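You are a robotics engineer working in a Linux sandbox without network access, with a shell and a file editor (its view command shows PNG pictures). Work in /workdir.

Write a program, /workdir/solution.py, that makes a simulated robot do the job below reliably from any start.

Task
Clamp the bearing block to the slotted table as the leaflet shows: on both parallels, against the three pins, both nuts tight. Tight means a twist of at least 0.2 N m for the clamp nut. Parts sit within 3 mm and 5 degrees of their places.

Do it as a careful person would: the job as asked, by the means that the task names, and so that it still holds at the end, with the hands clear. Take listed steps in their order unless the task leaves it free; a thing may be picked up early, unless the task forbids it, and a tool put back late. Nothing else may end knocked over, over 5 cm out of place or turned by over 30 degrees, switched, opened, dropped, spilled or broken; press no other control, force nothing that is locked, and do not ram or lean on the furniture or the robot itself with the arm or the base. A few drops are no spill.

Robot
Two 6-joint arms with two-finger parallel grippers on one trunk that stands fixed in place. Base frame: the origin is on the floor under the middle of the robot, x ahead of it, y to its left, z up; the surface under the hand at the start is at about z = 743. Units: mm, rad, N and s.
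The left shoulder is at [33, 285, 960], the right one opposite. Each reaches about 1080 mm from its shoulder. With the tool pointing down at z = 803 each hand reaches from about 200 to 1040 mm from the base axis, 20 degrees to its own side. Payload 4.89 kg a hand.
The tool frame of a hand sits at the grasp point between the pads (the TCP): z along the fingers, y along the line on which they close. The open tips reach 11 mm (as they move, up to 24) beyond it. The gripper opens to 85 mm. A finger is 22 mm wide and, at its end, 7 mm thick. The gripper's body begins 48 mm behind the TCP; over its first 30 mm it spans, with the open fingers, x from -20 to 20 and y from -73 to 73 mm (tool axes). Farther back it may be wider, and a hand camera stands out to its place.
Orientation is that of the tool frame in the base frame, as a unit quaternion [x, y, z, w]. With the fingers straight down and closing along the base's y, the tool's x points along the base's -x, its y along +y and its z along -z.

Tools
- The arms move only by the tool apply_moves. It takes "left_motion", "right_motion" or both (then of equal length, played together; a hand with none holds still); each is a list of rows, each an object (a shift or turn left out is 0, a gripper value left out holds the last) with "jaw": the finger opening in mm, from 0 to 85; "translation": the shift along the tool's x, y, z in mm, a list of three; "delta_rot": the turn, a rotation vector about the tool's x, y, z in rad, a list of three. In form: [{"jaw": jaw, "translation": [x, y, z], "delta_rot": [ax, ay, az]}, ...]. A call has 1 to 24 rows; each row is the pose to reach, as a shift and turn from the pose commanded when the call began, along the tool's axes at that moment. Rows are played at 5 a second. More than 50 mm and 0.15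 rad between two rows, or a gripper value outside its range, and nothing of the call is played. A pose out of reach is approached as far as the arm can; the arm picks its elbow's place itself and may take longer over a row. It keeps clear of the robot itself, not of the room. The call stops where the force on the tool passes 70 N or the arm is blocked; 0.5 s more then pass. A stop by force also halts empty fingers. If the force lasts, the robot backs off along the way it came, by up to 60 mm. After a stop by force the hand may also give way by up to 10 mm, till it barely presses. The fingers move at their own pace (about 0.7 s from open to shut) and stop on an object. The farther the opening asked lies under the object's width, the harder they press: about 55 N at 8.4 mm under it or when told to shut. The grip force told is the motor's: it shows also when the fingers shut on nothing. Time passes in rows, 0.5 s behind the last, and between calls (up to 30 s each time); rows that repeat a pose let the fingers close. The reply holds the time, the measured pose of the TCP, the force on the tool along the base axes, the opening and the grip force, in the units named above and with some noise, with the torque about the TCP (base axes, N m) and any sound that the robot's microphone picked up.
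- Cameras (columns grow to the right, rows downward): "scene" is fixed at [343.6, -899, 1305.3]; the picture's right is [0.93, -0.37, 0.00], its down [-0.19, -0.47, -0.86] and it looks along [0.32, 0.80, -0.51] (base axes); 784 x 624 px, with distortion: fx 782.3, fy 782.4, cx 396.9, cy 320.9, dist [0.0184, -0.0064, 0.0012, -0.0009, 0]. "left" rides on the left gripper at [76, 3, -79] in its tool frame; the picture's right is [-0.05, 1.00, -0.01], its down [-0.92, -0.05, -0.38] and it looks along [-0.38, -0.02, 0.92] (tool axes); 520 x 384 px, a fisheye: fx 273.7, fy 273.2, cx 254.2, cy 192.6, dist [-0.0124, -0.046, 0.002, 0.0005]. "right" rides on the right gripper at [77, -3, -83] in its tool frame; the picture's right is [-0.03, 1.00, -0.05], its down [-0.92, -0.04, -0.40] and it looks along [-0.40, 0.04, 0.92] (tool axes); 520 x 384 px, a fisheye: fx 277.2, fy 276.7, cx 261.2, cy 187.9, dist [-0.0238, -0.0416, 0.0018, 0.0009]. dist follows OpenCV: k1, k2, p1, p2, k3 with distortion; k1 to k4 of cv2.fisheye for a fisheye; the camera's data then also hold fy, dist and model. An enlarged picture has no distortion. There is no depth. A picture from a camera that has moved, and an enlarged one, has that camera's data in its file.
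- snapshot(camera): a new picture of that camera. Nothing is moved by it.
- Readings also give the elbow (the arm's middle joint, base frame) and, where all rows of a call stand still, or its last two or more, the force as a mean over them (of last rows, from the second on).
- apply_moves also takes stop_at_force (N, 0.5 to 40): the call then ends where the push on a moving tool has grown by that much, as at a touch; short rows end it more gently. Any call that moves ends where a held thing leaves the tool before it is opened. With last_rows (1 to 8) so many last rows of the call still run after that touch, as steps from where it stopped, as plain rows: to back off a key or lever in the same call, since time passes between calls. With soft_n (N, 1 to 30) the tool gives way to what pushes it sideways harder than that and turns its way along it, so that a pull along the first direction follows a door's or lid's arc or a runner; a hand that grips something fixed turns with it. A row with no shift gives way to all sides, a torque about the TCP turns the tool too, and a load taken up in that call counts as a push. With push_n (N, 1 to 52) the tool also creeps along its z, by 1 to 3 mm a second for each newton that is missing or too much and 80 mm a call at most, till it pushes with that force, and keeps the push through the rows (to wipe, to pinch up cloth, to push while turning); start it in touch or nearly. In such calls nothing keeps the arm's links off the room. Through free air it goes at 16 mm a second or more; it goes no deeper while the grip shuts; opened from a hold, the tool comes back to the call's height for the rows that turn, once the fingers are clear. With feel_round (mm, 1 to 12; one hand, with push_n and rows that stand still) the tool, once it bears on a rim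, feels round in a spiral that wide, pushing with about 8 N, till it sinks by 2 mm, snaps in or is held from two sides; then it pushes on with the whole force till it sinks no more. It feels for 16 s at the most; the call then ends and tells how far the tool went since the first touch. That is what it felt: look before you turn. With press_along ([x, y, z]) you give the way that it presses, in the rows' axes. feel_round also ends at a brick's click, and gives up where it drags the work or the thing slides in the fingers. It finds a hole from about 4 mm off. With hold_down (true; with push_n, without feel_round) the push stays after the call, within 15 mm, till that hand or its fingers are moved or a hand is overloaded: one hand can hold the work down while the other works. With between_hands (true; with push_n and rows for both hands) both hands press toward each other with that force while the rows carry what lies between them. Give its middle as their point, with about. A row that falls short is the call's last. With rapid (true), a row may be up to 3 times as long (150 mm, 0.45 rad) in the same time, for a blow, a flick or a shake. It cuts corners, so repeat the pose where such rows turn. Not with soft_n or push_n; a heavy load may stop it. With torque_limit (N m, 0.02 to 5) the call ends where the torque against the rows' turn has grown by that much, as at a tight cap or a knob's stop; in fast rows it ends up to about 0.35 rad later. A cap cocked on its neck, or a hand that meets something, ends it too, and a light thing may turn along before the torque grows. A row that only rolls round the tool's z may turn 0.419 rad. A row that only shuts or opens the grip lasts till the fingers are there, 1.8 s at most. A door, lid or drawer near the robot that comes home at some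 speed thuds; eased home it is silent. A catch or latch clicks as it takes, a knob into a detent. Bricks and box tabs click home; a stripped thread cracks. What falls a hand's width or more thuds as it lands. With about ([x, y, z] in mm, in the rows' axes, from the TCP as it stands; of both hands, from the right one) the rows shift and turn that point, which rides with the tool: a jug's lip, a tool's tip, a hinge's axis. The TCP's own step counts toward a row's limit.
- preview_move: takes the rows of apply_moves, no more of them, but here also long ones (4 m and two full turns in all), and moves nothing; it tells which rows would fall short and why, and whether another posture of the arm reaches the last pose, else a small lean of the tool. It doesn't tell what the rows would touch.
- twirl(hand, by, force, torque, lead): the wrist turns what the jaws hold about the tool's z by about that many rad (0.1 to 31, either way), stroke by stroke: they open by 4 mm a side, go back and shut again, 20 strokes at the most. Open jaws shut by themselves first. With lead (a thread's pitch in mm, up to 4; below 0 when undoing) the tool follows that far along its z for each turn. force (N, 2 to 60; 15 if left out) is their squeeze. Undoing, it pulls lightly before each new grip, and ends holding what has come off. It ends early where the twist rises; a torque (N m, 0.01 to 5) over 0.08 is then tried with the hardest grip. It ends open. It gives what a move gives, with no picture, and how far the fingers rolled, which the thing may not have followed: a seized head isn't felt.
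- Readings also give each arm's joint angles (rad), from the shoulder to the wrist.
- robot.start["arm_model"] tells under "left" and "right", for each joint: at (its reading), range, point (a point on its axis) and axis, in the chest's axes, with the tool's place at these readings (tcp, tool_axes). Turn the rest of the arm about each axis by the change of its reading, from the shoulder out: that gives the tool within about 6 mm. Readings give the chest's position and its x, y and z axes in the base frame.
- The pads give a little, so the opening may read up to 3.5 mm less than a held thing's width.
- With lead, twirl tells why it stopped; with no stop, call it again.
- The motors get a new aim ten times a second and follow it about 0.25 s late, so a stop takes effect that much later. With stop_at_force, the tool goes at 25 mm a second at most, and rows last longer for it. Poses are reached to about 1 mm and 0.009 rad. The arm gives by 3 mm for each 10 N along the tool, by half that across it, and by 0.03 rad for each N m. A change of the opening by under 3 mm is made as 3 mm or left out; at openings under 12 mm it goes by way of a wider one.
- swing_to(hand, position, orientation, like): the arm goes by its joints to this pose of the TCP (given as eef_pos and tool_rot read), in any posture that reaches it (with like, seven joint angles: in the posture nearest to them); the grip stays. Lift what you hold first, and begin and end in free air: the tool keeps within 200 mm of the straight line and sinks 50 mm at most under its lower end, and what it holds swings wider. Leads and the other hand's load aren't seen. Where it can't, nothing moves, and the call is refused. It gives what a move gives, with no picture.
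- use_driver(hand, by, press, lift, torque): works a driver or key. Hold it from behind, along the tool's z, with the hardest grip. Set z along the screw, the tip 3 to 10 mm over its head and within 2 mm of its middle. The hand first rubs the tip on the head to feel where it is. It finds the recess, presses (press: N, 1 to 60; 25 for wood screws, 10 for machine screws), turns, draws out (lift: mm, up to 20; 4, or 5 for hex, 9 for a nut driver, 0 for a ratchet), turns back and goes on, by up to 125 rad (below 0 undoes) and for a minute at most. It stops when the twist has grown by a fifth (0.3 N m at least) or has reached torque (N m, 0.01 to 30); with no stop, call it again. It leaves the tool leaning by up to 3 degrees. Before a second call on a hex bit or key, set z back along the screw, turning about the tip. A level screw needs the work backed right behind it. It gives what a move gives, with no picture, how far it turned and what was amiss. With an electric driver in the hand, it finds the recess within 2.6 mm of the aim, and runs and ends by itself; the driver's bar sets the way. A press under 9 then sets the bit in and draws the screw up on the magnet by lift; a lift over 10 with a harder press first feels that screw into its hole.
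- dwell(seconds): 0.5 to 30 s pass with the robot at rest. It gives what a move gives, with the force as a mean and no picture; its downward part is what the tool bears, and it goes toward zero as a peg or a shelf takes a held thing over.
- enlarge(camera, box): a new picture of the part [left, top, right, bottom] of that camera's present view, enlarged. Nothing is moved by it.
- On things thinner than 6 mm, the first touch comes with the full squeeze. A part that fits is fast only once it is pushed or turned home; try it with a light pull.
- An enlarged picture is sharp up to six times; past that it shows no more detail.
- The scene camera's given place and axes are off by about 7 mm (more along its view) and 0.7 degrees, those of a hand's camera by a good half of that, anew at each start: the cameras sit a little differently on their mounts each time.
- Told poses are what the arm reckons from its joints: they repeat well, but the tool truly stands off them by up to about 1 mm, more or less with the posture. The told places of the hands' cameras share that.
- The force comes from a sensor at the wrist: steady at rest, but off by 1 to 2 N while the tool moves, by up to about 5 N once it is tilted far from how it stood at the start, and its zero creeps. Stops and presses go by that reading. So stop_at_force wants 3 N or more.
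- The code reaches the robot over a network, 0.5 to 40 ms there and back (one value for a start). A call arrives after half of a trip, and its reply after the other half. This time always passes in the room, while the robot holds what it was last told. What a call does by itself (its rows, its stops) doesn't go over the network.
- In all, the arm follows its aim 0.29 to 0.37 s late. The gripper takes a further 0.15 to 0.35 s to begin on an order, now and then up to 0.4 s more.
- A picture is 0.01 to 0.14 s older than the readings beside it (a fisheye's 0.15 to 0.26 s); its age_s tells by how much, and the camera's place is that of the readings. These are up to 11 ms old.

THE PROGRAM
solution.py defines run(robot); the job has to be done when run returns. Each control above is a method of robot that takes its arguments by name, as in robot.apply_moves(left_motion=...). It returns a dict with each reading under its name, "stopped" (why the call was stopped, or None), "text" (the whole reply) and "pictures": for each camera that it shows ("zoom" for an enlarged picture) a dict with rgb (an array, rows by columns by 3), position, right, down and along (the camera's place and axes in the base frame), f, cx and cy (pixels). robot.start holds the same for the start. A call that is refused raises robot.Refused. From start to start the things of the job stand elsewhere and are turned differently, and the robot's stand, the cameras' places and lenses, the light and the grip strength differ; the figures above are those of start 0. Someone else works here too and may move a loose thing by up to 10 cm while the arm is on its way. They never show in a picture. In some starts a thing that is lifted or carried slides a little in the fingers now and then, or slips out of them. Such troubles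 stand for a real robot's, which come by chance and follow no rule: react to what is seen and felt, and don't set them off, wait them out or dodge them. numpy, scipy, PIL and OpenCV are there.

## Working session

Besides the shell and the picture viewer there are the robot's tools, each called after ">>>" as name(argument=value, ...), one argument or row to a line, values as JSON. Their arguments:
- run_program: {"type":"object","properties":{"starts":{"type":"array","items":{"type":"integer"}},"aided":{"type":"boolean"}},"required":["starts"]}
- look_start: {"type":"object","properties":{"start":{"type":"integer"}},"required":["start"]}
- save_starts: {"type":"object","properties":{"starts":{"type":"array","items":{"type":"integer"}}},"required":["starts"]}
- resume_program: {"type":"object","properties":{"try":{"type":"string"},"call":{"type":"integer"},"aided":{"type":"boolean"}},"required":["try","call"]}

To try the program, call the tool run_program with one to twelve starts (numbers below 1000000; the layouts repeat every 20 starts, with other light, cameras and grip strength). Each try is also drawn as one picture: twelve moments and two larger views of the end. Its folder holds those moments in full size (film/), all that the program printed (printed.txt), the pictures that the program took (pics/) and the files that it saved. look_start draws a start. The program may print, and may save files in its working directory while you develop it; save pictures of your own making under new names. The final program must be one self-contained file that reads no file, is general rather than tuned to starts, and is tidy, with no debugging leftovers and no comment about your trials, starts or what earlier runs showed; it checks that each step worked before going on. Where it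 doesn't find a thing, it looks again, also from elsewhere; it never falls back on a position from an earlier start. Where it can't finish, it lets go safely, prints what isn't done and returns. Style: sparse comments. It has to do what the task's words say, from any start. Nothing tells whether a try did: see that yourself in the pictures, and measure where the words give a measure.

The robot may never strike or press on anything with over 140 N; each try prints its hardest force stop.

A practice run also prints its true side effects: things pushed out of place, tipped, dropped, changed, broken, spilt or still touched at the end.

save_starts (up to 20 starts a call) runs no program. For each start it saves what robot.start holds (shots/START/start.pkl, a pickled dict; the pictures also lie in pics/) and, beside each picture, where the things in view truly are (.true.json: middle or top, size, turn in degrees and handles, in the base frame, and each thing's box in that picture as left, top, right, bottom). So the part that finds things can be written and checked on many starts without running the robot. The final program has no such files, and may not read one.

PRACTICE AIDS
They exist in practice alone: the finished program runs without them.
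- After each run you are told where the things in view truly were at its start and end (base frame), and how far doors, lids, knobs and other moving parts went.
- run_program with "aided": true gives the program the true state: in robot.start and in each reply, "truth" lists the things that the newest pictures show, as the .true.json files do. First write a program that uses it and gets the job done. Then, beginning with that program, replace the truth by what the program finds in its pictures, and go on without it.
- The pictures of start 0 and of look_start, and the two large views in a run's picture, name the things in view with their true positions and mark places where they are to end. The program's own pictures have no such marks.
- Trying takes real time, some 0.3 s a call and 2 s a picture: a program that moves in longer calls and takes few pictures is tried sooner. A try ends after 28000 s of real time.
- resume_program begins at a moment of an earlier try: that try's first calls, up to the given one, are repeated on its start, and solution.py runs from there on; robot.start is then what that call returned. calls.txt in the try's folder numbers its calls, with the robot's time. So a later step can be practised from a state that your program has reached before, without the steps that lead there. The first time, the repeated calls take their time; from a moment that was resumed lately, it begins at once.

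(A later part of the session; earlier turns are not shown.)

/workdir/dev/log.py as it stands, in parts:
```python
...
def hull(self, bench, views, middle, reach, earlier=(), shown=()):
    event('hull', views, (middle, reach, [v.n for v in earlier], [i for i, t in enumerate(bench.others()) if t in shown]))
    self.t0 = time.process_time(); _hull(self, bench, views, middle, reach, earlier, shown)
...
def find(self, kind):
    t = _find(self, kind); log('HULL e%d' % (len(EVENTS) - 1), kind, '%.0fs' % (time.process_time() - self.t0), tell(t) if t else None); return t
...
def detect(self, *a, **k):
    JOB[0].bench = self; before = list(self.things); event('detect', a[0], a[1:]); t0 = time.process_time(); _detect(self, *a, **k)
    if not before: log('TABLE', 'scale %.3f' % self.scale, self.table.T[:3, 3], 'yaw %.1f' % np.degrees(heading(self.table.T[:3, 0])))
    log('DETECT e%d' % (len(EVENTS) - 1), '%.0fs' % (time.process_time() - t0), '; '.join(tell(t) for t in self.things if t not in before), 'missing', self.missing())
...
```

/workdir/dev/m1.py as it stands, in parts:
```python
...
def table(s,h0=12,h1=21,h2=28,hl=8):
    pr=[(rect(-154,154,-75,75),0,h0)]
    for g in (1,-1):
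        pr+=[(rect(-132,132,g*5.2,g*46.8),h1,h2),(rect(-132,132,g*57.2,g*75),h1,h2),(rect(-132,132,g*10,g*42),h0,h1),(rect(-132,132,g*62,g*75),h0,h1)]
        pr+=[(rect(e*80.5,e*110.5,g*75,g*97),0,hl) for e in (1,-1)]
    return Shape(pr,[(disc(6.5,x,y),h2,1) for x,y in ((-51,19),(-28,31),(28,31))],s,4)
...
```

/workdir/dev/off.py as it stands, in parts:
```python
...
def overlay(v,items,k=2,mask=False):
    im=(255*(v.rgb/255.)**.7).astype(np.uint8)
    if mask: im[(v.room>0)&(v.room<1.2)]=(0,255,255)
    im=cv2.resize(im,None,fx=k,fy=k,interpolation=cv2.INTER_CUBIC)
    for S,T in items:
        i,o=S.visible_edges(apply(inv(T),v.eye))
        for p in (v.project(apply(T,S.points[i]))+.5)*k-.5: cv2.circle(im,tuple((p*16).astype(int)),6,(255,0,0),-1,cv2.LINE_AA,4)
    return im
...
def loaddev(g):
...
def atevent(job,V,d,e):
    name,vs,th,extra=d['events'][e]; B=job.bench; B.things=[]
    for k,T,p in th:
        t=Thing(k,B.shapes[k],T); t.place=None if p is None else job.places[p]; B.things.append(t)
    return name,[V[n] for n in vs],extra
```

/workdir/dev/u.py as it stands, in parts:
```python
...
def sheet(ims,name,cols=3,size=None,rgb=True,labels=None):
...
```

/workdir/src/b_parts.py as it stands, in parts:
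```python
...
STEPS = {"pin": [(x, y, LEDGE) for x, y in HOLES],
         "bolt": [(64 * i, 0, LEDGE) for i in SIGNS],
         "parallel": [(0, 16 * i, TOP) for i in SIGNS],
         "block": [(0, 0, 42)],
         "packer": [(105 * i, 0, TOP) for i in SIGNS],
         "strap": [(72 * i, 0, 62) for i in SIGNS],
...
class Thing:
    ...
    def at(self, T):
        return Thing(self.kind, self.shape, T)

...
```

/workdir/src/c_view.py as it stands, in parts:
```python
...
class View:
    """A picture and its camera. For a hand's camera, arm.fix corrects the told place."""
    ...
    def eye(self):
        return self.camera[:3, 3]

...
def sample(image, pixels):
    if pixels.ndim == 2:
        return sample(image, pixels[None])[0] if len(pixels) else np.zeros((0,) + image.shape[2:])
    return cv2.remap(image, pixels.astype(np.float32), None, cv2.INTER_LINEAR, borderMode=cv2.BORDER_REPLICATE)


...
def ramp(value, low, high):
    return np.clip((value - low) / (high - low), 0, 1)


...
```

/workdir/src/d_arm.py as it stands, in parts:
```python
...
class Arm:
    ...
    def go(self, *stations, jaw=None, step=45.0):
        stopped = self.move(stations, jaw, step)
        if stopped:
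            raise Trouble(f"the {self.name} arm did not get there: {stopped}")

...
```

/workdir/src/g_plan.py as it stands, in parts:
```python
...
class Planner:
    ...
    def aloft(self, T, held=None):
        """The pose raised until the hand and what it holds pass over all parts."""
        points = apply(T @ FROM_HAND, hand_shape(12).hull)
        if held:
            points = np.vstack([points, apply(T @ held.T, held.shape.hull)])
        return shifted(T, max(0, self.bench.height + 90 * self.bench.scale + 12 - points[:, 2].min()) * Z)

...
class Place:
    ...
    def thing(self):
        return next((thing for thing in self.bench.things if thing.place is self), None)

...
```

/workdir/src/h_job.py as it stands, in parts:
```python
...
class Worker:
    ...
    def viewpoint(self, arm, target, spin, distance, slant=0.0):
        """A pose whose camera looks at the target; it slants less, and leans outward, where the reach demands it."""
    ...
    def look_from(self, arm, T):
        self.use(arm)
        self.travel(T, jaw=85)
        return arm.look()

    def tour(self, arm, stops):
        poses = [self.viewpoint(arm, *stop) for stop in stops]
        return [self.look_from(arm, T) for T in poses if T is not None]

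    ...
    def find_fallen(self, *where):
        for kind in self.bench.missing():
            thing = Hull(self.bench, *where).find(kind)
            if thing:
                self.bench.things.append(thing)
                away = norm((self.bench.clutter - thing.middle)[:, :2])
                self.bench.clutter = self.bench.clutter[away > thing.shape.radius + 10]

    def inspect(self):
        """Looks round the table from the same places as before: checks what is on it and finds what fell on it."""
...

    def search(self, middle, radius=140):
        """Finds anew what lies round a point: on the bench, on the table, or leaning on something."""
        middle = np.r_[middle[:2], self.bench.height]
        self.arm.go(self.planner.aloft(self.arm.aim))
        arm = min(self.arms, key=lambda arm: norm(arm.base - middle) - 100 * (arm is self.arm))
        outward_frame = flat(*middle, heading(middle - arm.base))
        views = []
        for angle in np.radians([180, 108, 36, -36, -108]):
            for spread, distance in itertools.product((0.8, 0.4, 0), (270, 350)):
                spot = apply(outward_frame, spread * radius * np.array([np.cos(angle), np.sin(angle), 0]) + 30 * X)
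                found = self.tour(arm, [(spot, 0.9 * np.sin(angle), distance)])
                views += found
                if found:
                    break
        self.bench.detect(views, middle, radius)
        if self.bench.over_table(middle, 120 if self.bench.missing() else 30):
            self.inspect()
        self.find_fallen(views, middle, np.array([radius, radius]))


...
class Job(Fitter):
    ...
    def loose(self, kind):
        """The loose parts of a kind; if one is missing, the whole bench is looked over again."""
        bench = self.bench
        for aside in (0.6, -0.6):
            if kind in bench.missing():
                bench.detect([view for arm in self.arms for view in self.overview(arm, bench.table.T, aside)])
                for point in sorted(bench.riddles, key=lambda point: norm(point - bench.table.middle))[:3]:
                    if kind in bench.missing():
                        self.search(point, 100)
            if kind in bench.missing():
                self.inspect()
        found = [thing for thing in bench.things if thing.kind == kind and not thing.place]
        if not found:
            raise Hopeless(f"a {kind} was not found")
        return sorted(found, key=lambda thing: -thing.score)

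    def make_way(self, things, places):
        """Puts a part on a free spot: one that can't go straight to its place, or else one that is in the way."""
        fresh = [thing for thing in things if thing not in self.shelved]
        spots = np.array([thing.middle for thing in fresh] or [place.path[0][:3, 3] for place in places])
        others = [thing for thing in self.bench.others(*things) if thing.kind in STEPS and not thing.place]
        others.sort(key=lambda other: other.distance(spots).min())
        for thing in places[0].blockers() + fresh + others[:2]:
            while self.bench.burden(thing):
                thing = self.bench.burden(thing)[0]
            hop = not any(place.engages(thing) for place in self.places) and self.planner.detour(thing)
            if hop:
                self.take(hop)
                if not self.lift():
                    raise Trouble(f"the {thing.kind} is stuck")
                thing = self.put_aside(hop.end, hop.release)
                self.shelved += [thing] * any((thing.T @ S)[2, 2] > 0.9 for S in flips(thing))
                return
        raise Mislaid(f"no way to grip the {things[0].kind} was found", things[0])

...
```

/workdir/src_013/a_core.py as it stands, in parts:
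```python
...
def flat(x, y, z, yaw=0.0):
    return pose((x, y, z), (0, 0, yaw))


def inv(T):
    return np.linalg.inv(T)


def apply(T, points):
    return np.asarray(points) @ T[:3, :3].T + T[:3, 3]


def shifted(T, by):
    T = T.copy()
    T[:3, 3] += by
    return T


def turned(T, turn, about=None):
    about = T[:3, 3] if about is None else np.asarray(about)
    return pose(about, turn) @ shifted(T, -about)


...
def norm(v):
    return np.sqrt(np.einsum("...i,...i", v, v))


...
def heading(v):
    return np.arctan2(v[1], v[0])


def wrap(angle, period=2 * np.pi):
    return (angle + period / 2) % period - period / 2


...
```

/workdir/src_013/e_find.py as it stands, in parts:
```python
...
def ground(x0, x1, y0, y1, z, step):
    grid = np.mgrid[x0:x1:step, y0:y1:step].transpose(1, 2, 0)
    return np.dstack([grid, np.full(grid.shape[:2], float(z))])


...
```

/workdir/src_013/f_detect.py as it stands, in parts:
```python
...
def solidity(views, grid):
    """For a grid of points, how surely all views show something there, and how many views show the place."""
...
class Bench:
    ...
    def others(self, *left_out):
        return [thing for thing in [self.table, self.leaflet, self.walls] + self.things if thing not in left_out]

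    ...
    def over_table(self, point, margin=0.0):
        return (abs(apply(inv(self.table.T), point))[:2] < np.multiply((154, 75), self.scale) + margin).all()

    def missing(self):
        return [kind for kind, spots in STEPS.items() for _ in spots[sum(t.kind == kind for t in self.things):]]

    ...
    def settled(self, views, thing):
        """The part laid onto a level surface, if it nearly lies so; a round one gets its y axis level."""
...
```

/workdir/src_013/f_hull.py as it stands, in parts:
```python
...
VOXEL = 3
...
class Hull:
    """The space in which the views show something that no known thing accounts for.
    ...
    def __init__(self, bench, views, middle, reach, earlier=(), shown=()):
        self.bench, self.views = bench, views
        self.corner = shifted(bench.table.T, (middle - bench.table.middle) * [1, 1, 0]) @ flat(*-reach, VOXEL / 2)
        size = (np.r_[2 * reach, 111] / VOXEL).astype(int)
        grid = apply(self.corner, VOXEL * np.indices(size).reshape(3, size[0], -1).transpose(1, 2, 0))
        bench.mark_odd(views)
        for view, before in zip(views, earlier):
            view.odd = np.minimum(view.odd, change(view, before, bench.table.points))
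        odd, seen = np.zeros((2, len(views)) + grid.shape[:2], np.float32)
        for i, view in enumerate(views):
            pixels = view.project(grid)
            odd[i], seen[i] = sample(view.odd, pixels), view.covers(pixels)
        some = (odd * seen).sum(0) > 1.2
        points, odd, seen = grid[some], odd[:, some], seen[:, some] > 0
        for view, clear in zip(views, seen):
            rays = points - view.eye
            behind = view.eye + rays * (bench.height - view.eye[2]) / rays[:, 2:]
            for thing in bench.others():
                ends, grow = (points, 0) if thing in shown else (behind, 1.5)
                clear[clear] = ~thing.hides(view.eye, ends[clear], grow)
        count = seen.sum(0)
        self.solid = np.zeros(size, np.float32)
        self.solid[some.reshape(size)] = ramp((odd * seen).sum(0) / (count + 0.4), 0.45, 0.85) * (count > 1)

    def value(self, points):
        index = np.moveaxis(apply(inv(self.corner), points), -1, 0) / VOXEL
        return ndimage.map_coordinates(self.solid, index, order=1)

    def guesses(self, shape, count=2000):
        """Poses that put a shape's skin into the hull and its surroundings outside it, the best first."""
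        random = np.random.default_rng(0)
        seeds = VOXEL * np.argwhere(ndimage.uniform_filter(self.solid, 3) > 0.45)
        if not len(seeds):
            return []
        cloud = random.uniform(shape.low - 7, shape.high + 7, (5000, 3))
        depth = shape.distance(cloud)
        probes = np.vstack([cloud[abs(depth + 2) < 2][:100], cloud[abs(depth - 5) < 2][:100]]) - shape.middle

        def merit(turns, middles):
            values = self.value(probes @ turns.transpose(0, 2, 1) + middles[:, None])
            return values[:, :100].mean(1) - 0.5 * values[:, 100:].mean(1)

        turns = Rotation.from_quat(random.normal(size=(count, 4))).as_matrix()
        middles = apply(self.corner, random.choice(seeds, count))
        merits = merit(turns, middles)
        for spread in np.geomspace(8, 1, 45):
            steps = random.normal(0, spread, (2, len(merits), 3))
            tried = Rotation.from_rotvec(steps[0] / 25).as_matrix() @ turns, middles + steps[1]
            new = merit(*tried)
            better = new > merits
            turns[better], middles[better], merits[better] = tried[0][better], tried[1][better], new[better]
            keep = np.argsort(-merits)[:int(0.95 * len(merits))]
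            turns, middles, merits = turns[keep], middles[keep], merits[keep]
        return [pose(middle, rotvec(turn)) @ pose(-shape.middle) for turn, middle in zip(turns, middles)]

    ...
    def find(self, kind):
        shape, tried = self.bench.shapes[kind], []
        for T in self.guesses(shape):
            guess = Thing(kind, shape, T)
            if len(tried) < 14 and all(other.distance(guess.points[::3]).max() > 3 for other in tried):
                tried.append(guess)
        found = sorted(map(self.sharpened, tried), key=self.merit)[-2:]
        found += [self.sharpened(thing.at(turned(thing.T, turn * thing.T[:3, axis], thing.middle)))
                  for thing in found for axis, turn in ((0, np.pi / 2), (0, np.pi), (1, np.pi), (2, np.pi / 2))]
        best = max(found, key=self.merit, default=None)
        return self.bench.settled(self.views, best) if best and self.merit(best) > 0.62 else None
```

```bash
cd /workdir && grep "^DETECT e18\|TAKE block" runs/014_start47/log.txt | sed 's/  */ /g' | cut -c1-200; cat > dev/hu.py <<'E'
from dev.ev import *
job,V,B,d=loaddev(sys.argv[1]); ims=[]
for e in sys.argv[2:]:
    name,views,(mid,reach,earl,shown)=atevent(job,V,d,int(e)); O=B.others()
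    H=Hull(B,views,mid,reach,[V[n] for n in earl],[O[i] for i in shown])
    kind=B.missing()[0]; shape=B.shapes[kind]; c=[]
    m0=H.merit; H.merit=lambda t:(c.append((m0(t),t)) or c[-1][0])
    t=H.find(kind); m,b=max(c,key=lambda x:x[0]) if c else (0,None)
    print(e,kind,bool(t),m,b and (apply(inv(B.table.T),b.middle),b.score),'seeds',(ndimage.uniform_filter(H.solid,3)>.45).sum())
    row=[]
    for v in views[:6]:
        im=overlay(v,[(shape,b.T)] if b else [],1); im[...,2]=np.maximum(im[...,2],255*v.odd*(v.room>4)); row.append(im)
    row+=[row[0]*0]*(6-len(row)); row.append(np.dstack([255*H.solid.max(2).T[::-1]]*3).astype(np.uint8)); row.append(np.dstack([255*H.solid.max(1).T[::-1]]*3).astype(np.uint8)); ims+=row
sheet(ims,'a',4,(390,288))
E
timeout 200 python3 -m dev.hu 014_start51 16 18
```

```text
TAKE block right cost 90 [339.4 81.4 10.6] -> [ 0.0 0.0 44.5] lean 23/23 open 69/69 t=524
DETECT e18 8s dowel block [-242 84 12] up1.00 0.89; block [ -9 -211 11] up1.00 0.85; strap [231 92 6] up1.00 0.92; strap [ 48 -161 6] up1.00 0.79; packer [397 -33 23] up1.00 0.74; packer [-285 175 23]
TAKE block left cost 14 [ -8.8 -210.8 10.6] -> [ 0.0 0.0 44.5] lean 0/0 open 69/69 t=629
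16 block False 0.4393429834318093 (array([  15.18, -111.41,   34.13]), np.float64(0.29646601564406666)) seeds 6596
18 block False 0.5190523820482543 (array([  17.64, -136.29,   60.78]), np.float64(0.33922068351138146)) seeds 10068
```

View /workdir/v/a.png

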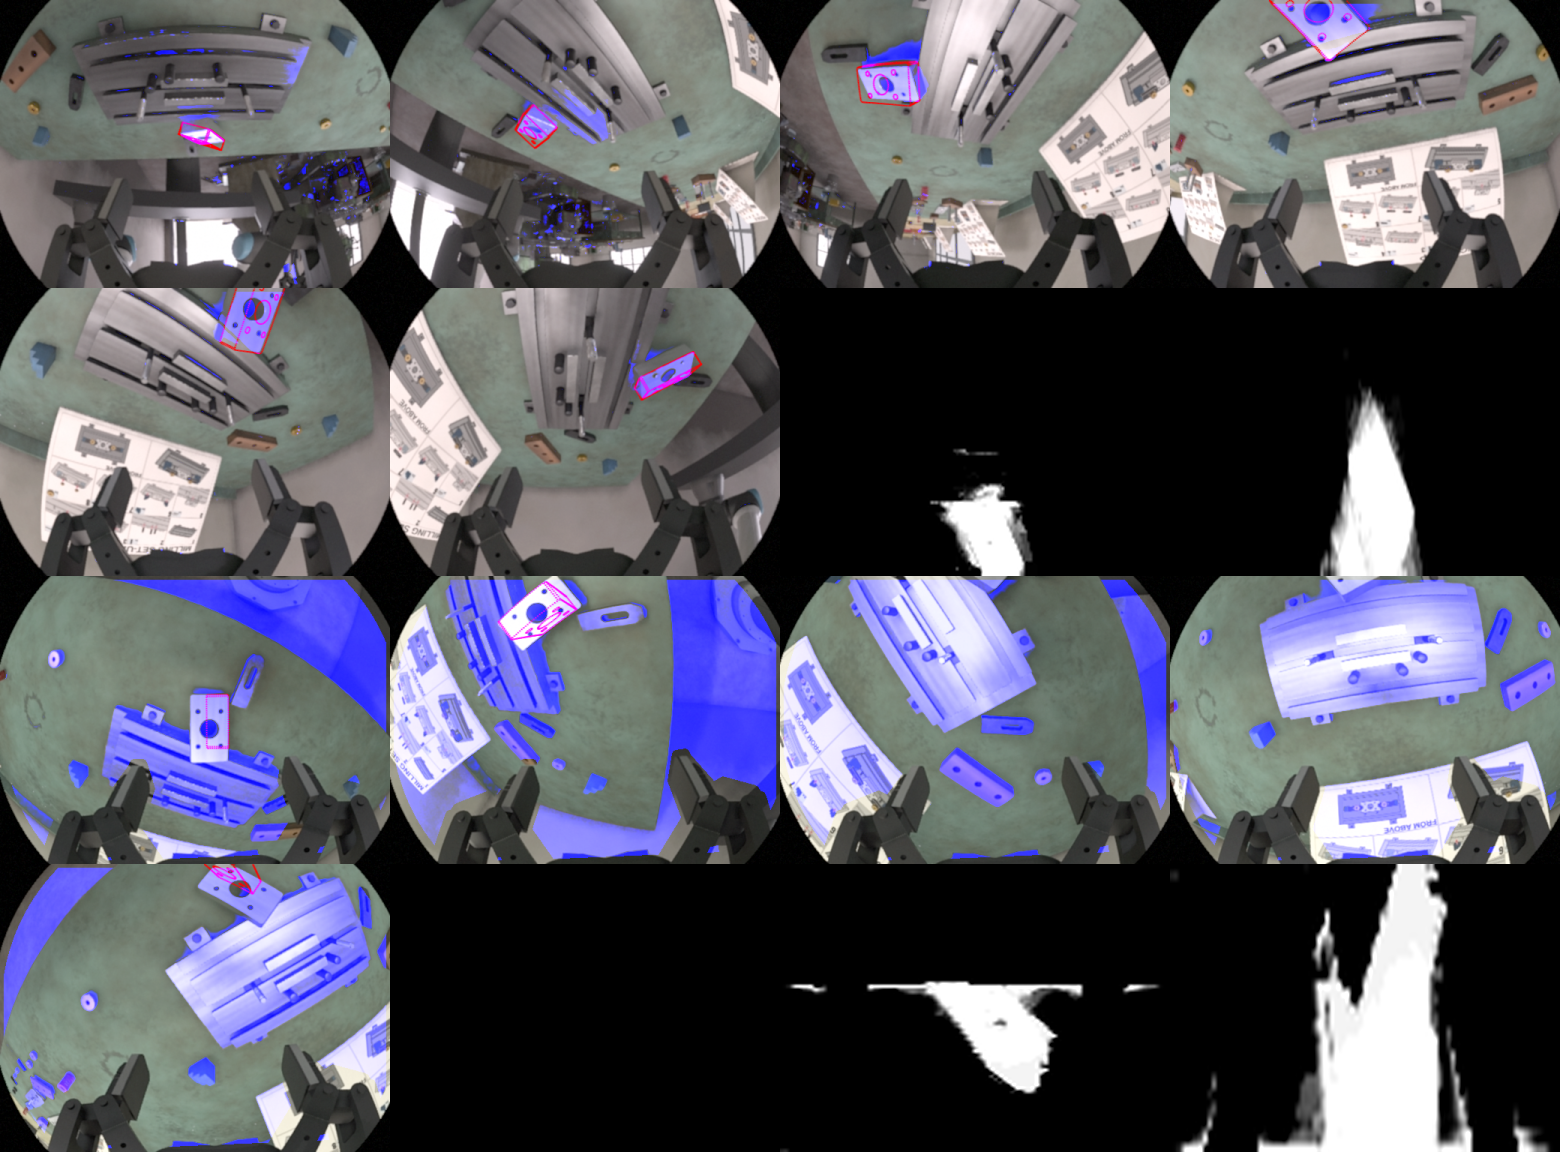

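```bash
cd /workdir && cat > dev/t25.py <<'E'
from dev.ev import *
job,V,B,d=loaddev('014_start51'); v0={V[n].arm.name:d['views'][n] for n in (0,1)}
def fake(arm,T):
    v=v0[arm.name]; t=T@arm.mount
    return View(dict(rgb=v['rgb'],right=t[:3,0],down=t[:3,1],along=t[:3,2],position=t[:3,3],f=v['focal'][0],fy=v['focal'][1],cx=v['centre'][0],cy=v['centre'][1],model=v['model'],dist=v['dist']),arm)
job.look_from=fake; ims=[]
for design in (0,1):
  for p in ((0,-95),(-50,110),(-330,0),(330,150)):
    middle=apply(B.table.T,(*p,0)); radius=140
    arm=min(job.arms,key=lambda a:norm(a.base-middle)); F=flat(*middle,heading(middle-arm.base)); views=[]
    for angle in np.radians([180,108,36,-36,-108] if design==0 else [-30,-90,-150,150,90,30]):
        for spread,distance in itertools.product((0.8,0.4,0),(270,350)):
            spot=apply(F,spread*radius*np.array([np.cos(angle),np.sin(angle),0])+30*X*(design==0))
            found=job.tour(arm,[(spot,0.9*np.sin(angle) if design==0 else wrap(angle+np.pi),distance)]); views+=found
            if found: break
    g=ground(-300,300,-300,300,0,4); c=solidity(views,apply(F,g))[1]
    im=cv2.applyColorMap(np.uint8(c*42),cv2.COLORMAP_JET)[::-1,::-1,::-1].copy(); cv2.circle(im,(75,75),35,(255,255,255)); ims.append(im); print(len(views),end=' ')
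sheet(ims,'a',4,(220,220))
E
timeout 200 python3 -m dev.t25
```

```text
5 5 5 5 6 6 6 6 
```

View /workdir/v/a.png

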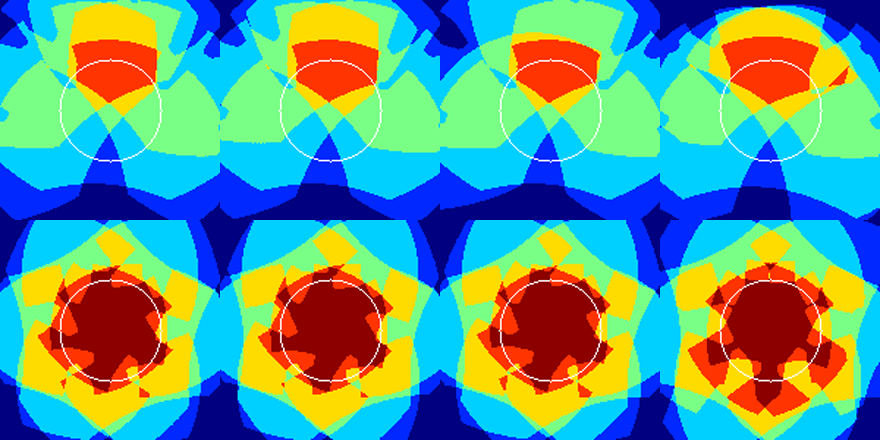

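```bash
cd /workdir && cat > dev/hall.py <<'E'
from dev.ev import *
for run in sys.argv[1:]:
  job,V,B,d=loaddev(run)
  for e,ev in enumerate(d['events']):
    if ev[0]!='hull': continue
    name,views,(mid,reach,earl,shown)=atevent(job,V,d,e); O=B.others(); t0=time.time()
    H=Hull(B,views,mid,reach,[V[n] for n in earl],[O[i] for i in shown])
    kind=B.missing()[0]; c=[]
    m0=H.merit; H.merit=lambda t:(c.append((m0(t),t)) or c[-1][0])
    t=H.find(kind); m,b=max(c,key=lambda x:x[0]) if c else (0,None)
    print(run,e,kind,bool(t),'%.2f'%m,b and (apply(inv(B.table.T),b.middle).round(),'up%.2f s%.2f'%(b.T[2,2],b.score)),'hits',sum(x>m-.04 for x,_ in c[:14]),'%.0fs'%(time.time()-t0))
E
python3 - <<'E'
from dev.ed import *
cut('h_job.py','    def search','\n\n# ---','''    def search(self, middle, radius=180):
        """Finds anew what lies round a point: on the bench, on the table, or leaning on something."""
        middle = np.r_[middle[:2], self.bench.height]
        self.arm.go(self.planner.aloft(self.arm.aim))
        arm = min(self.arms, key=lambda arm: norm(arm.base - middle) - 100 * (arm is self.arm))
        views = []
        for spin in np.radians(np.arange(-150, 180, 60)):
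            facing = flat(*middle, heading(middle - arm.base) + spin)
            poses = (self.viewpoint(arm, apply(facing, -back * X), spin, distance)
                     for back in (110, 55, 0) for distance in (270, 350))
            T = next((T for T in poses if T is not None), None)
            if T is not None:
                views.append(self.look_from(arm, T))
        self.bench.detect(views, middle, radius)
        if self.bench.over_table(middle, 120 if self.bench.missing() else 30):
            self.inspect()
        self.find_fallen(views, middle, np.array([radius, radius]))
''')
sub('h_job.py','self.search(point, 100)','self.search(point)',
'''        others = [thing for thing in self.bench.others(*things) if thing.kind in STEPS and not thing.place]
''','''        others = [thing for thing in self.bench.others(*things, *self.shelved)
                  if thing.kind in STEPS and not thing.place and thing.distance(spots).min() < 110]
''')
sub('f_hull.py','''        self.solid[some.reshape(size)] = ramp((odd * seen).sum(0) / (count + 0.4), 0.45, 0.85) * (count > 1)
''','''        self.solid[some.reshape(size)] = ramp((odd * seen).sum(0) / (count + 0.4), 0.45, 0.85) * (count > 1)

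    def relief(self):
        """The height of what a part could lie on, for each column of the hull."""
        heights = np.full(self.solid.shape[:2], -VOXEL / 2, np.float32)
        prisms = [apply(inv(self.corner) @ thing.T, corners) for thing in [self.bench.table] + self.bench.things
                  for corners in thing.shape.corners if thing.kind != "bolt"]
        for corners in sorted(prisms, key=lambda corners: corners[:, 2].max()):
            outline = cv2.convexHull(np.int32(16 * corners[:, 1::-1] / VOXEL))
            cv2.fillConvexPoly(heights, outline, corners[:, 2].max(), shift=4)
        return cv2.erode(heights, None)
''','''
        def merit(turns, middles):
            values = self.value(probes @ turns.transpose(0, 2, 1) + middles[:, None])
            return values[:, :100].mean(1) - 0.5 * values[:, 100:].mean(1)
''','''        relief = self.relief()

        def merit(turns, middles):
            points = probes @ turns.transpose(0, 2, 1) + middles[:, None]
            values, skin = self.value(points), apply(inv(self.corner), points[:, :100])
            above = skin[..., 2] - sample(relief, skin[..., 1::-1] / VOXEL)
            afloat = 0.015 * abs(above.min(1) - 2) + 0.005 * above.mean(1)
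            return values[:, :100].mean(1) - 0.5 * values[:, 100:].mean(1) - afloat
''','''Poses that put a shape's skin into the hull and its surroundings outside it, the best first.''','''Poses at rest that put a shape's skin into the hull and its surroundings outside it, the best first.''')
E
cp src/f_hull.py /tmp/new_hull.py; cp src_013/f_hull.py src/f_hull.py; timeout 250 python3 -m dev.hall 013_start45 014_start48 014_start51 > /tmp/old.txt & sleep 5; cp /tmp/new_hull.py src/f_hull.py; timeout 250 python3 -m dev.hall 013_start45 014_start48 014_start51 014_start47 | sed 's/array//; s/  */ /g'; wait; echo OLD;  sed 's/array//; s/  */ /g' /tmp/old.txt
```

```text
013_start45 3 bolt True 0.87 (([-145., -1., 46.]), 'up1.00 s0.68') hits 8 3s
013_start45 9 parallel True 1.05 (([ 8., -17., 33.]), 'up-0.02 s0.88') hits 9 3s
014_start48 3 pin True 0.99 (([-62., 23., 47.]), 'up1.00 s0.78') hits 14 3s
014_start48 18 strap True 1.05 (([-80., -59., 33.]), 'up-1.00 s0.86') hits 4 4s
014_start51 7 bolt True 0.75 (([-126., -54., 17.]), 'up0.02 s0.65') hits 4 3s
014_start51 16 block False 0.45 (([ 15., -113., 33.]), 'up-0.84 s0.31') hits 8 4s
014_start51 17 block False 0.45 (([ 15., -113., 33.]), 'up0.84 s0.31') hits 5 7s
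014_start51 18 block True 1.03 (([ 17., -108., 26.]), 'up-0.94 s0.88') hits 2 7s
014_start51 22 block False 0.43 (([ 15., -113., 33.]), 'up0.84 s0.29') hits 6 5s
014_start51 23 block False 0.44 (([ 15., -111., 32.]), 'up-0.79 s0.29') hits 5 5s
014_start51 29 strap True 1.01 (([-73., -52., 33.]), 'up1.00 s0.84') hits 7 4s
014_start47 2 nut True 0.93 (([-365., -43., 9.]), 'up0.99 s0.73') hits 0 1s
014_start47 11 parallel True 1.07 (([ -1., -18., 37.]), 'up-1.00 s0.92') hits 5 3s
014_start47 15 block False 0.00 None hits 0 1s
014_start47 16 block False 0.13 (([-97., 4., 43.]), 'up-1.00 s0.12') hits 1 5s
014_start47 17 block False 0.33 (([114., -55., 9.]), 'up-1.00 s0.53') hits 0 4s
OLD
013_start45 3 bolt True 0.87 (([-145., -1., 46.]), 'up1.00 s0.68') hits 8 3s
013_start45 9 parallel True 1.05 (([ 9., -17., 33.]), 'up-0.01 s0.89') hits 8 3s
014_start48 3 pin True 0.99 (([-62., 23., 47.]), 'up1.00 s0.78') hits 14 3s
014_start48 18 strap True 1.05 (([-80., -59., 33.]), 'up1.00 s0.86') hits 4 5s
014_start51 7 bolt True 0.67 (([-127., -53., 16.]), 'up-0.02 s0.57') hits 1 3s
014_start51 16 block False 0.44 (([ 15., -111., 34.]), 'up0.82 s0.30') hits 11 4s
014_start51 17 block False 0.44 (([ 15., -111., 34.]), 'up0.82 s0.30') hits 14 6s
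014_start51 18 block False 0.52 (([ 18., -136., 61.]), 'up0.08 s0.34') hits 1 7s
014_start51 22 block False 0.44 (([ 15., -111., 32.]), 'up0.79 s0.29') hits 11 5s
014_start51 23 block True 0.93 (([ 16., -108., 26.]), 'up0.94 s0.77') hits 2 5s
014_start51 29 strap True 1.01 (([-73., -53., 33.]), 'up1.00 s0.84') hits 3 5s
```

```bash
cd /workdir && python3 - <<'E'
from dev.ed import *
cut('f_hull.py','        found = sorted(map(self.sharpened, tried)',None,'''        best, before = max(map(self.sharpened, tried), key=self.merit, default=None), None
        turns = [np.pi * X, np.pi * Y, np.pi / 2 * X, np.pi / 2 * Z, *(0.35 * np.eye(3)), *(-0.35 * np.eye(3))]
        while best and (not before or self.merit(best) > self.merit(before) + 0.02):
            nearby = [best.at(shifted(turned(best.T, best.T[:3, :3] @ turn, best.middle), -sunk * Z))
                      for turn in turns for sunk in (0, 5)]
            before, best = best, max([best, *map(self.sharpened, nearby)], key=self.merit)
        return self.bench.settled(self.views, best) if best and self.merit(best) > 0.62 else None
''')
E
timeout 280 python3 -m dev.hall 013_start45 014_start48 014_start47 > /tmp/old.txt & timeout 280 python3 -m dev.hall 014_start51 | sed 's/array//; s/  */ /g'; wait; sed 's/array//; s/  */ /g' /tmp/old.txt
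```

```text
014_start51 7 bolt True 0.75 (([-126., -54., 17.]), 'up0.02 s0.65') hits 4 4s
014_start51 16 block True 0.93 (([ 16., -108., 26.]), 'up0.94 s0.77') hits 0 6s
014_start51 17 block True 0.93 (([ 16., -108., 26.]), 'up0.94 s0.77') hits 0 9s
014_start51 18 block True 1.03 (([ 17., -108., 26.]), 'up-0.94 s0.88') hits 2 8s
014_start51 22 block True 0.93 (([ 16., -108., 26.]), 'up0.94 s0.77') hits 0 7s
014_start51 23 block True 0.93 (([ 16., -108., 26.]), 'up-0.94 s0.77') hits 0 9s
014_start51 29 strap True 1.01 (([-73., -52., 33.]), 'up1.00 s0.84') hits 7 5s
013_start45 3 bolt True 0.87 (([-145., -1., 46.]), 'up1.00 s0.68') hits 8 3s
013_start45 9 parallel True 1.05 (([ 8., -17., 33.]), 'up-0.02 s0.88') hits 9 4s
014_start48 3 pin True 0.99 (([-62., 23., 47.]), 'up-1.00 s0.78') hits 14 3s
014_start48 18 strap True 1.05 (([-80., -59., 33.]), 'up-1.00 s0.86') hits 4 6s
014_start47 2 nut True 1.00 (([-364., -41., 7.]), 'up1.00 s0.83') hits 0 2s
014_start47 11 parallel True 1.07 (([ -1., -18., 37.]), 'up-1.00 s0.92') hits 5 5s
014_start47 15 block False 0.00 None hits 0 1s
014_start47 16 block False 0.13 (([-97., 4., 42.]), 'up-1.00 s0.13') hits 1 7s
014_start47 17 block False 0.19 (([ 45., -111., 32.]), 'up0.96 s0.19') hits 1 7s
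```

```bash
cd /workdir && for r in 013_start41 014_start49 014_start50 014_start52; do grep -B12 -A6 "TEXT the .* tool went" runs/$r/log.txt | grep -v "take<take\|lift<\|set_jaw<let" | sed 's/  */ /g; s/\[ /[/g; s/r \[[-0. ]*\]//; s/{.*}//' | cut -c1-100; echo; done | head -75
```

```text
 fit7 locate pin d [0.6 0.5 0.0]  score 0.88 at [-342.3 36.4 22.1]
 fit8 locate pin d [0.0 0.6 0.0]  score 0.91 at [-342.2 37.0 22.1]
#102 set_jaw<take l [-342.9 34.4 48.3] F [-0.1 0.0 0.2] M0.01 o 12.2 
 fit9 in_hand pin d [0.3 0.1 0.0]  score 0.93 at 
#105 hover<sight l [-31.6 30.9 109.7] F [-0.3 0.1 -0.1] M0.01 o 12.2 
 fit10 in_hand pin d [-0.0 0.0 0.0]  score 0.87 at 
 fit11 sight table d [-0.1 -0.1 0.0] r [0.0 0.0 0.1] score 0.80 at 
#107 lower<seat l 6 [-32.1 31.3 82.8] F [0.0 0.1 -0.3] M0.00 o 12.2 
#108 lower<seat l 6 [-32.1 31.2 78.2] F [0.2 -0.2 1.4] M-0.01 o 12.2 TOUCH
#109 seat<set_pin l  [-30.4 33.0 62.0] F [-0.3 0.1 1.6] M0.00 o 12.2 stopped in row 2 (left hand): i
 TEXT the left tool went since the first touch: [0.7, -1.3, -15.0]
#111 let_go<mount l [-30.5 33.1 106.8] F [0.0 -0.3 -0.6] M-0.02 o 29.2 
 fit12 locate pin d [-0.6 -0.0 0.0]  score 0.73 at [-28.9 34.3 36.4]
PLACED pin [0.0 0.0] s0.73
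TAKE pin left cost 43 [-313.0 159.3 22.1] -> [30.0 33.2 13.9] lean 8/8 open 29/29 t=175
--
 fit13 locate pin d [0.4 0.0 0.0]  score 0.83 at [-312.6 159.4 22.1]
 fit14 locate pin d [-0.0 0.8 0.0]  score 0.86 at [-312.7 160.2 22.1]
#118 set_jaw<take l [-313.2 157.8 48.1] F [-0.1 0.1 0.6] M0.03 o 13.0 
 fit15 in_hand pin d [-0.2 0.3 0.0]  score 0.81 at 
#121 hover<sight l [28.8 30.3 107.6] F [-0.5 -0.1 -0.1] M0.01 o 13.0 
 fit16 in_hand pin d [-0.0 -0.0 0.0]  score 0.74 at 
 fit17 sight table d [-0.3 0.1 0.0]  score 0.86 at 
#123 lower<seat l 6 [27.8 30.8 82.2] F [0.2 -0.4 -0.3] M0.02 o 13.0 
#124 lower<seat l 6 [28.7 32.1 76.3] F [-0.2 -0.3 0.7] M0.00 o 13.0 TOUCH
#125 seat<set_pin l  [29.7 31.6 61.9] F [0.9 0.4 0.8] M0.00 o 13.0 stopped in row 2 (left hand): it 
 TEXT the left tool went since the first touch: [-1.3, -0.1, 0.1]
#127 let_go<mount l [29.9 31.5 106.9] F [-0.5 0.0 -0.9] M0.00 o 28.8 
 fit18 locate pin d [-0.5 -1.0 0.0]  score 0.76 at [30.4 33.9 36.4]
PLACED pin [0.0 0.0] s0.76
#129 use<look_from l [-425.3 -434.1 308.4] F [0.3 -0.1 -0.5] M-0.01 o 28.8 
#130 look_from<tour r [-41.2 17.5 182.3] F [-1.5 -0.9 -0.1] M0.08 o 85.3 

 fit21 locate pin d [-1.0 -1.4 0.0]  score 0.91 at [-41.5 -144.8 20.5]
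 fit22 locate pin d [-0.1 0.1 0.0]  score 0.94 at [-41.6 -144.7 20.5]
#172 set_jaw<grip r [-41.6 -145.0 46.6] F [-0.4 0.7 0.6] M0.01 o 11.5 
 fit23 in_hand pin d [-0.2 -0.1 -0.0]  score 0.91 at 
#175 hover<hover r [-28.3 30.6 105.3] F [0.5 0.8 0.1] M0.01 o 11.5 
 fit24 in_hand pin d [0.0 0.0 0.0]  score 0.88 at 
 fit25 sight table d [0.1 -0.2 0.0] r [0.0 0.0 0.1] score 0.82 at 
#177 lower<seat r 6 [-28.1 30.4 79.3] F [-0.1 0.7 0.5] M-0.01 o 11.5 
#178 lower<seat r 6 [-27.7 30.8 72.9] F [-0.9 0.5 -0.1] M-0.01 o 11.5 TOUCH
#179 seat<set_pin r  [-26.2 31.0 59.7] F [-0.7 1.4 0.3] M-0.01 o 11.5 stopped in row 2 (right hand):
 TEXT the right tool went since the first touch: [0.1, -1.1, 0.1]
#181 let_go<mount r [-26.1 30.8 102.5] F [-1.1 1.1 0.0] M-0.02 o 28.1 
 fit26 locate pin d [-0.6 -0.4 0.0]  score 0.88 at [-27.7 30.8 33.9]
PLACED pin [0.0 0.0] s0.88
#183 look_from<tour r [-43.6 18.7 183.7] F [-2.3 0.8 0.0] M0.22 o 85.2 
#185 look_from<tour r [-40.6 -23.6 183.4] F [-0.9 -0.1 0.2] M0.07 o 85.2 

 fit1 locate pin d [0.4 0.8 0.0]  score 0.77 at [-205.7 78.3 29.1]
 fit2 locate pin d [-0.1 -0.2 0.0]  score 0.83 at [-205.8 78.1 29.1]
#87 set_jaw<grip l [-205.2 78.2 55.7] F [-0.2 0.1 0.9] M0.02 o 12.0 
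 fit3 in_hand pin d [0.0 -0.0 0.0]  score 0.35 at 
#90 hover<hover l [-51.7 19.0 105.6] F [0.2 0.4 0.1] M0.01 o 12.0 
 fit4 in_hand pin d [-0.0 0.0 0.0]  score 0.76 at 
 fit5 sight table d [0.2 0.1 0.0]  score 0.89 at 
#92 lower<seat l 6 [-51.1 19.9 80.0] F [-0.1 0.3 0.3] M0.01 o 12.0 
#93 lower<seat l 6 [-51.0 20.0 73.8] F [-0.5 0.2 -0.4] M0.01 o 12.0 TOUCH
#94 seat<set_pin l  [-51.8 19.2 60.7] F [0.2 0.0 1.4] M0.01 o 12.0 stopped in row 2 (left hand): it 
 TEXT the left tool went since the first touch: [-0.7, 0.6, 0.0]
#96 let_go<mount l [-51.7 19.3 103.9] F [-0.3 0.3 -0.3] M0.00 o 27.6 
 fit6 locate pin d [0.9 0.3 0.0]  score 0.71 at [-50.9 20.1 34.5]
PLACED pin [0.0 0.0] s0.71
TAKE pin left cost 19 [-405.7 107.4 20.9] -> [-28.4 31.5 13.2] lean 0/0 open 28/28 t=156

 fit21 locate pin d [3.5 0.5 0.0]  score 0.88 at [-56.2 152.6 20.8]
 fit22 locate pin d [0.1 0.3 0.0]  score 0.91 at [-56.1 152.8 20.8]
#175 set_jaw<grip l [-57.0 152.6 46.7] F [-0.6 0.7 0.4] M0.00 o 12.2 
 fit23 in_hand pin d [-0.2 0.0 0.0]  score 0.88 at 
#178 hover<hover l [27.6 30.2 105.4] F [-1.0 0.7 -0.1] M0.00 o 12.2 
 fit24 in_hand pin d [0.0 0.0 -0.0]  score 0.82 at 
 fit25 sight table d [-0.2 0.1 0.0] r [0.0 0.0 -0.1] score 0.91 at 
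#180 lower<seat l 6 [27.7 30.7 80.0] F [-0.3 0.6 0.5] M0.00 o 12.2 
#181 lower<seat l 6 [28.4 31.1 73.0] F [2.5 -2.8 -1.2] M-0.01 o 12.2 TOUCH
```

```bash
cd /workdir && ls runs/014_start52; for r in 014_start51 014_start52; do grep "VERIFY bolt" runs/$r/log.txt | tail -6 | head -4 | tr '\n' ' '; echo; tac runs/$r/log.txt | awk '/TAKE nut/{exit} 1' | tac | grep "fit\|lower\|set_nut\|TWIST\|torque_limit\|PLACED" | grep -v "^#[0-9]* run_down<set_nut .   *\[" | sed 's/  */ /g; s/\[ /[/g; s/ r \[[-0. ]*\]//; s/{.*}//' | cut -c1-90; done; sed -n 490,510p runs/014_start52/log.txt | sed 's/  */ /g; s/\[ /[/g' | cut -c1-100
```

```text
calls.txt
dev.pkl
film
film.png
log.txt
pics
printed.txt
solution.py
   VERIFY bolt [ 0.9 -0.9] 0.0 v20% s0.75     VERIFY bolt [-1.0 -0.7] 0.0 v43% s0.70     VERIFY bolt [ 0.8 -0.8] 0.0 v20% s0.74     VERIFY bolt [-1.1 -0.1] 0.0 v20% s0.62  
 fit129 locate nut d [0.0 0.4 0.0] score 0.92 at [285.9 -106.5 6.9]
 fit130 locate nut d [0.2 0.1 0.0] score 0.94 at [286.2 -106.4 6.9]
 fit131 in_hand nut d [-0.1 -0.5 0.0] score 1.00 at 
 fit132 in_hand nut d [0.1 0.0 0.0] score 0.87 at 
 fit133 sight table d [0.4 0.4 0.0] r [0.0 0.0 -0.1] score 0.88 at 
#788 lower<set_nut r 6 [63.5 -0.7 111.5] F [-0.9 -0.2 -0.3] M-0.02 o 27.2 
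#789 lower<set_nut r 6 [63.2 -0.3 108.3] F [-0.6 0.0 2.1] M-0.03 o 27.2 TOUCH
#790 screw<set_nut r  [63.7 0.8 107.8] F [-0.5 -1.2 -0.2] M0.00 o 27.2 
#791 screw<set_nut r  [64.2 0.7 107.7] F [-0.7 0.4 -0.1] M0.00 o 27.2 
#792 set_nut<mount r 4 [64.1 0.8 108.1] F [-0.5 -0.1 -0.6] M-0.02 o 27.2 TOUCH
#793 run_down<set_nut r 15 [63.2 0.1 107.7] F [0.8 -0.3 -0.3] M-0.01 o 27.2 
#798 screw<run_down r  [62.9 -0.4 107.0] F [-1.2 0.1 0.0] M-0.02 o 27.2 
#803 screw<run_down r  [62.9 -0.4 105.7] F [-0.9 0.2 0.4] M-0.01 o 27.2 
#808 screw<run_down r  [62.7 -0.4 104.4] F [-1.7 -0.1 0.7] M0.00 o 27.2 
#813 screw<run_down r  [62.8 -0.2 103.6] F [-1.7 -0.5 0.6] M-0.01 o 27.2 
#818 screw<run_down r  [63.0 -0.5 102.5] F [-0.2 -1.1 3.4] M-0.01 o 27.2 
#823 screw<run_down r  [63.2 -0.3 101.6] F [-0.1 0.3 0.5] M-0.01 o 27.2 
#824 screw<run_down r  [62.8 -0.5 101.6] F [-1.3 -0.6 3.1] M0.00 o 27.2 
#829 screw<run_down r  [63.2 0.6 101.0] F [-7.4 0.0 5.2] M-0.25 o 27.2 TWIST
 fit134 locate nut d [0.5 -0.6 0.0] score 0.97 at [64.3 0.3 79.3]
PLACED nut [1.6 0.3] s0.97
   VERIFY bolt [1.3 0.4] 0.0 v21% s0.64     VERIFY bolt [ 0.2 -0.1] 0.0 v20% s0.67     VERIFY bolt [1.0 0.4] 0.0 v21% s0.61     VERIFY bolt [0.0 0.7] 0.0 v8% s0.46  
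 fit109 locate nut d [-0.5 -0.0 0.0] score 0.95 at [193.3 0.8 7.1]
 fit110 locate nut d [0.2 -0.1 0.0] score 0.98 at [193.5 0.7 7.1]
 fit111 in_hand nut d [0.2 0.3 0.0] score 0.96 at 
 fit112 in_hand nut d [0.0 -0.0 0.0] score 0.95 at 
 fit113 sight table d [-0.8 0.2 0.0] r [0.0 0.0 -0.1] score 0.82 at 
#626 lower<set_nut r 6 [65.3 1.0 113.8] F [0.4 0.0 0.4] M0.02 o 28.1 
#627 lower<set_nut r 6 [65.3 0.8 110.3] F [0.8 -0.6 0.8] M-0.01 o 28.1 TOUCH
#628 screw<set_nut r  [64.9 -0.0 109.4] F [-1.2 0.3 1.1] M0.02 o 28.1 
#629 screw<set_nut r  [64.6 -0.1 109.4] F [0.1 -0.2 -0.1] M0.01 o 28.1 
#630 set_nut<mount r 4 [64.8 -0.2 109.8] F [0.5 -0.7 -1.3] M0.01 o 28.1 TOUCH
#631 run_down<set_nut r 15 [64.7 -0.0 109.3] F [-1.4 -0.4 0.5] M0.03 o 28.1 
#636 screw<run_down r  [64.8 1.3 108.1] F [-1.9 0.7 -0.2] M0.01 o 28.1 
#641 screw<run_down r  [64.9 1.1 107.4] F [-0.3 0.1 0.1] M0.02 o 28.5 
#646 screw<run_down r  [64.9 0.8 106.4] F [-1.2 0.9 0.1] M0.01 o 28.5 
#651 screw<run_down r  [65.2 0.8 105.7] F [0.4 -0.6 2.8] M0.03 o 28.1 
#656 screw<run_down r  [64.5 0.7 104.1] F [-2.0 0.1 0.2] M0.02 o 28.1 
#657 screw<run_down r  [64.9 0.7 104.1] F [0.1 0.0 0.4] M0.01 o 28.1 
#662 screw<run_down r  [64.6 -0.6 103.9] F [-1.1 -0.4 2.6] M-0.20 o 28.5 TWIST
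 fit114 locate nut d [-0.5 1.3 0.0] score 0.84 at [63.1 -0.2 81.9]
PLACED nut [-1.6 -0.2] s0.84
 fit87 locate strap d [1.0 -0.4 0.0] r [0.0 0.0 -0.2] score 0.84 at [73.2 0.1 68.7]
PLACED strap [0.4 0.1] -0.2 s0.84
TAKE strap right cost 9 [222.7 -61.5 6.1] -> [-72.8 0.0 62.7] lean 0/0 open 40/40 t=740
#477 take<take r [222.9 -58.7 127.6] F [0.8 0.4 0.2] M-0.01 o 39.9 
#478 take<take r 7 [223.5 -59.0 49.2] F [1.0 0.1 1.0] M0.00 o 39.9 
 fit88 locate strap d [-0.5 -0.6 0.0] r [0.0 0.0 0.4] score 0.93 at [222.2 -62.1 6.1]
#480 take<take r 7 [223.3 -58.9 27.5] F [0.9 0.4 0.3] M0.01 o 39.9 
 fit89 locate strap d [0.0 0.2 0.0] r [0.0 0.0 -0.1] score 0.89 at [222.3 -61.9 6.1]
#482 set_jaw<grip r [223.3 -59.0 27.5] F [0.8 0.5 0.1] M0.00 o 24.3 
 fit90 in_hand strap d [0.1 0.1 0.0] r [0.0 -0.0 0.0] score 0.87 at 
#484 lift<mount r 30 [222.9 -58.6 51.2] F [0.2 0.1 -1.7] M-0.01 o 24.3 
#485 hover<hover r [-75.6 -0.8 129.2] F [0.8 -0.3 -1.8] M0.00 o 24.3 
#486 hover<hover r [-75.6 -0.8 129.2] F [0.7 0.2 -2.0] M0.00 o 24.3 
 fit91 in_hand strap d [-0.0 0.1 0.0] r [-0.0 0.0 -0.0] score 0.83 at 
 fit92 sight table d [-0.0 -0.1 0.0] r [0.0 0.0 0.1] score 0.71 at 
#488 lower<seat r 6 [-76.0 -0.7 113.3] F [0.7 0.5 -0.9] M0.01 o 24.3 
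#489 lower<seat r 6 [-76.0 -0.5 90.2] F [0.7 0.6 0.3] M0.00 o 24.3 TOUCH
#490 set_jaw<let_go r [-76.0 -0.5 90.2] F [0.7 0.1 0.7] M0.00 o 40.3 
#491 let_go<mount r [-75.8 -0.7 122.6] F [0.5 0.5 -0.2] M0.00 o 40.3 
 fit93 locate strap d [3.3 0.1 0.0] r [0.0 0.0 -0.2] score 0.77 at [-69.9 -0.6 68.7]
TROUBLE the strap sits off its place
```

```bash
cd /workdir && sed -n 511,530p runs/014_start52/log.txt | grep "fit\|PLACED" | sed 's/  */ /g; s/\[ /[/g' | cut -c1-100; timeout 100 python3 -m dev.show '014_start52' 93 94 95
```

```text
 fit94 locate strap d [-2.9 0.3 0.0] r [0.0 0.0 0.2] score 0.93 at [-72.8 -0.3 68.7]
 fit95 locate strap d [0.1 -0.1 0.0] r [0.0 0.0 -0.0] score 0.91 at [-72.7 -0.4 68.7]
 fit96 in_hand strap d [-0.1 0.3 0.0] r [-0.0 -0.0 -0.0] score 0.71 at 
 fit97 in_hand strap d [-0.0 -0.0 0.0] r [0.0 0.0 -0.0] score 0.84 at 
 fit98 sight table d [0.3 0.1 0.0] r [0.0 0.0 -0.0] score 0.84 at 
 fit99 locate strap d [-0.2 0.0 0.0] r [0.0 0.0 0.0] score 0.90 at [-72.9 -0.8 68.7]
PLACED strap [-0.1 -0.8] 0.0 s0.90
```

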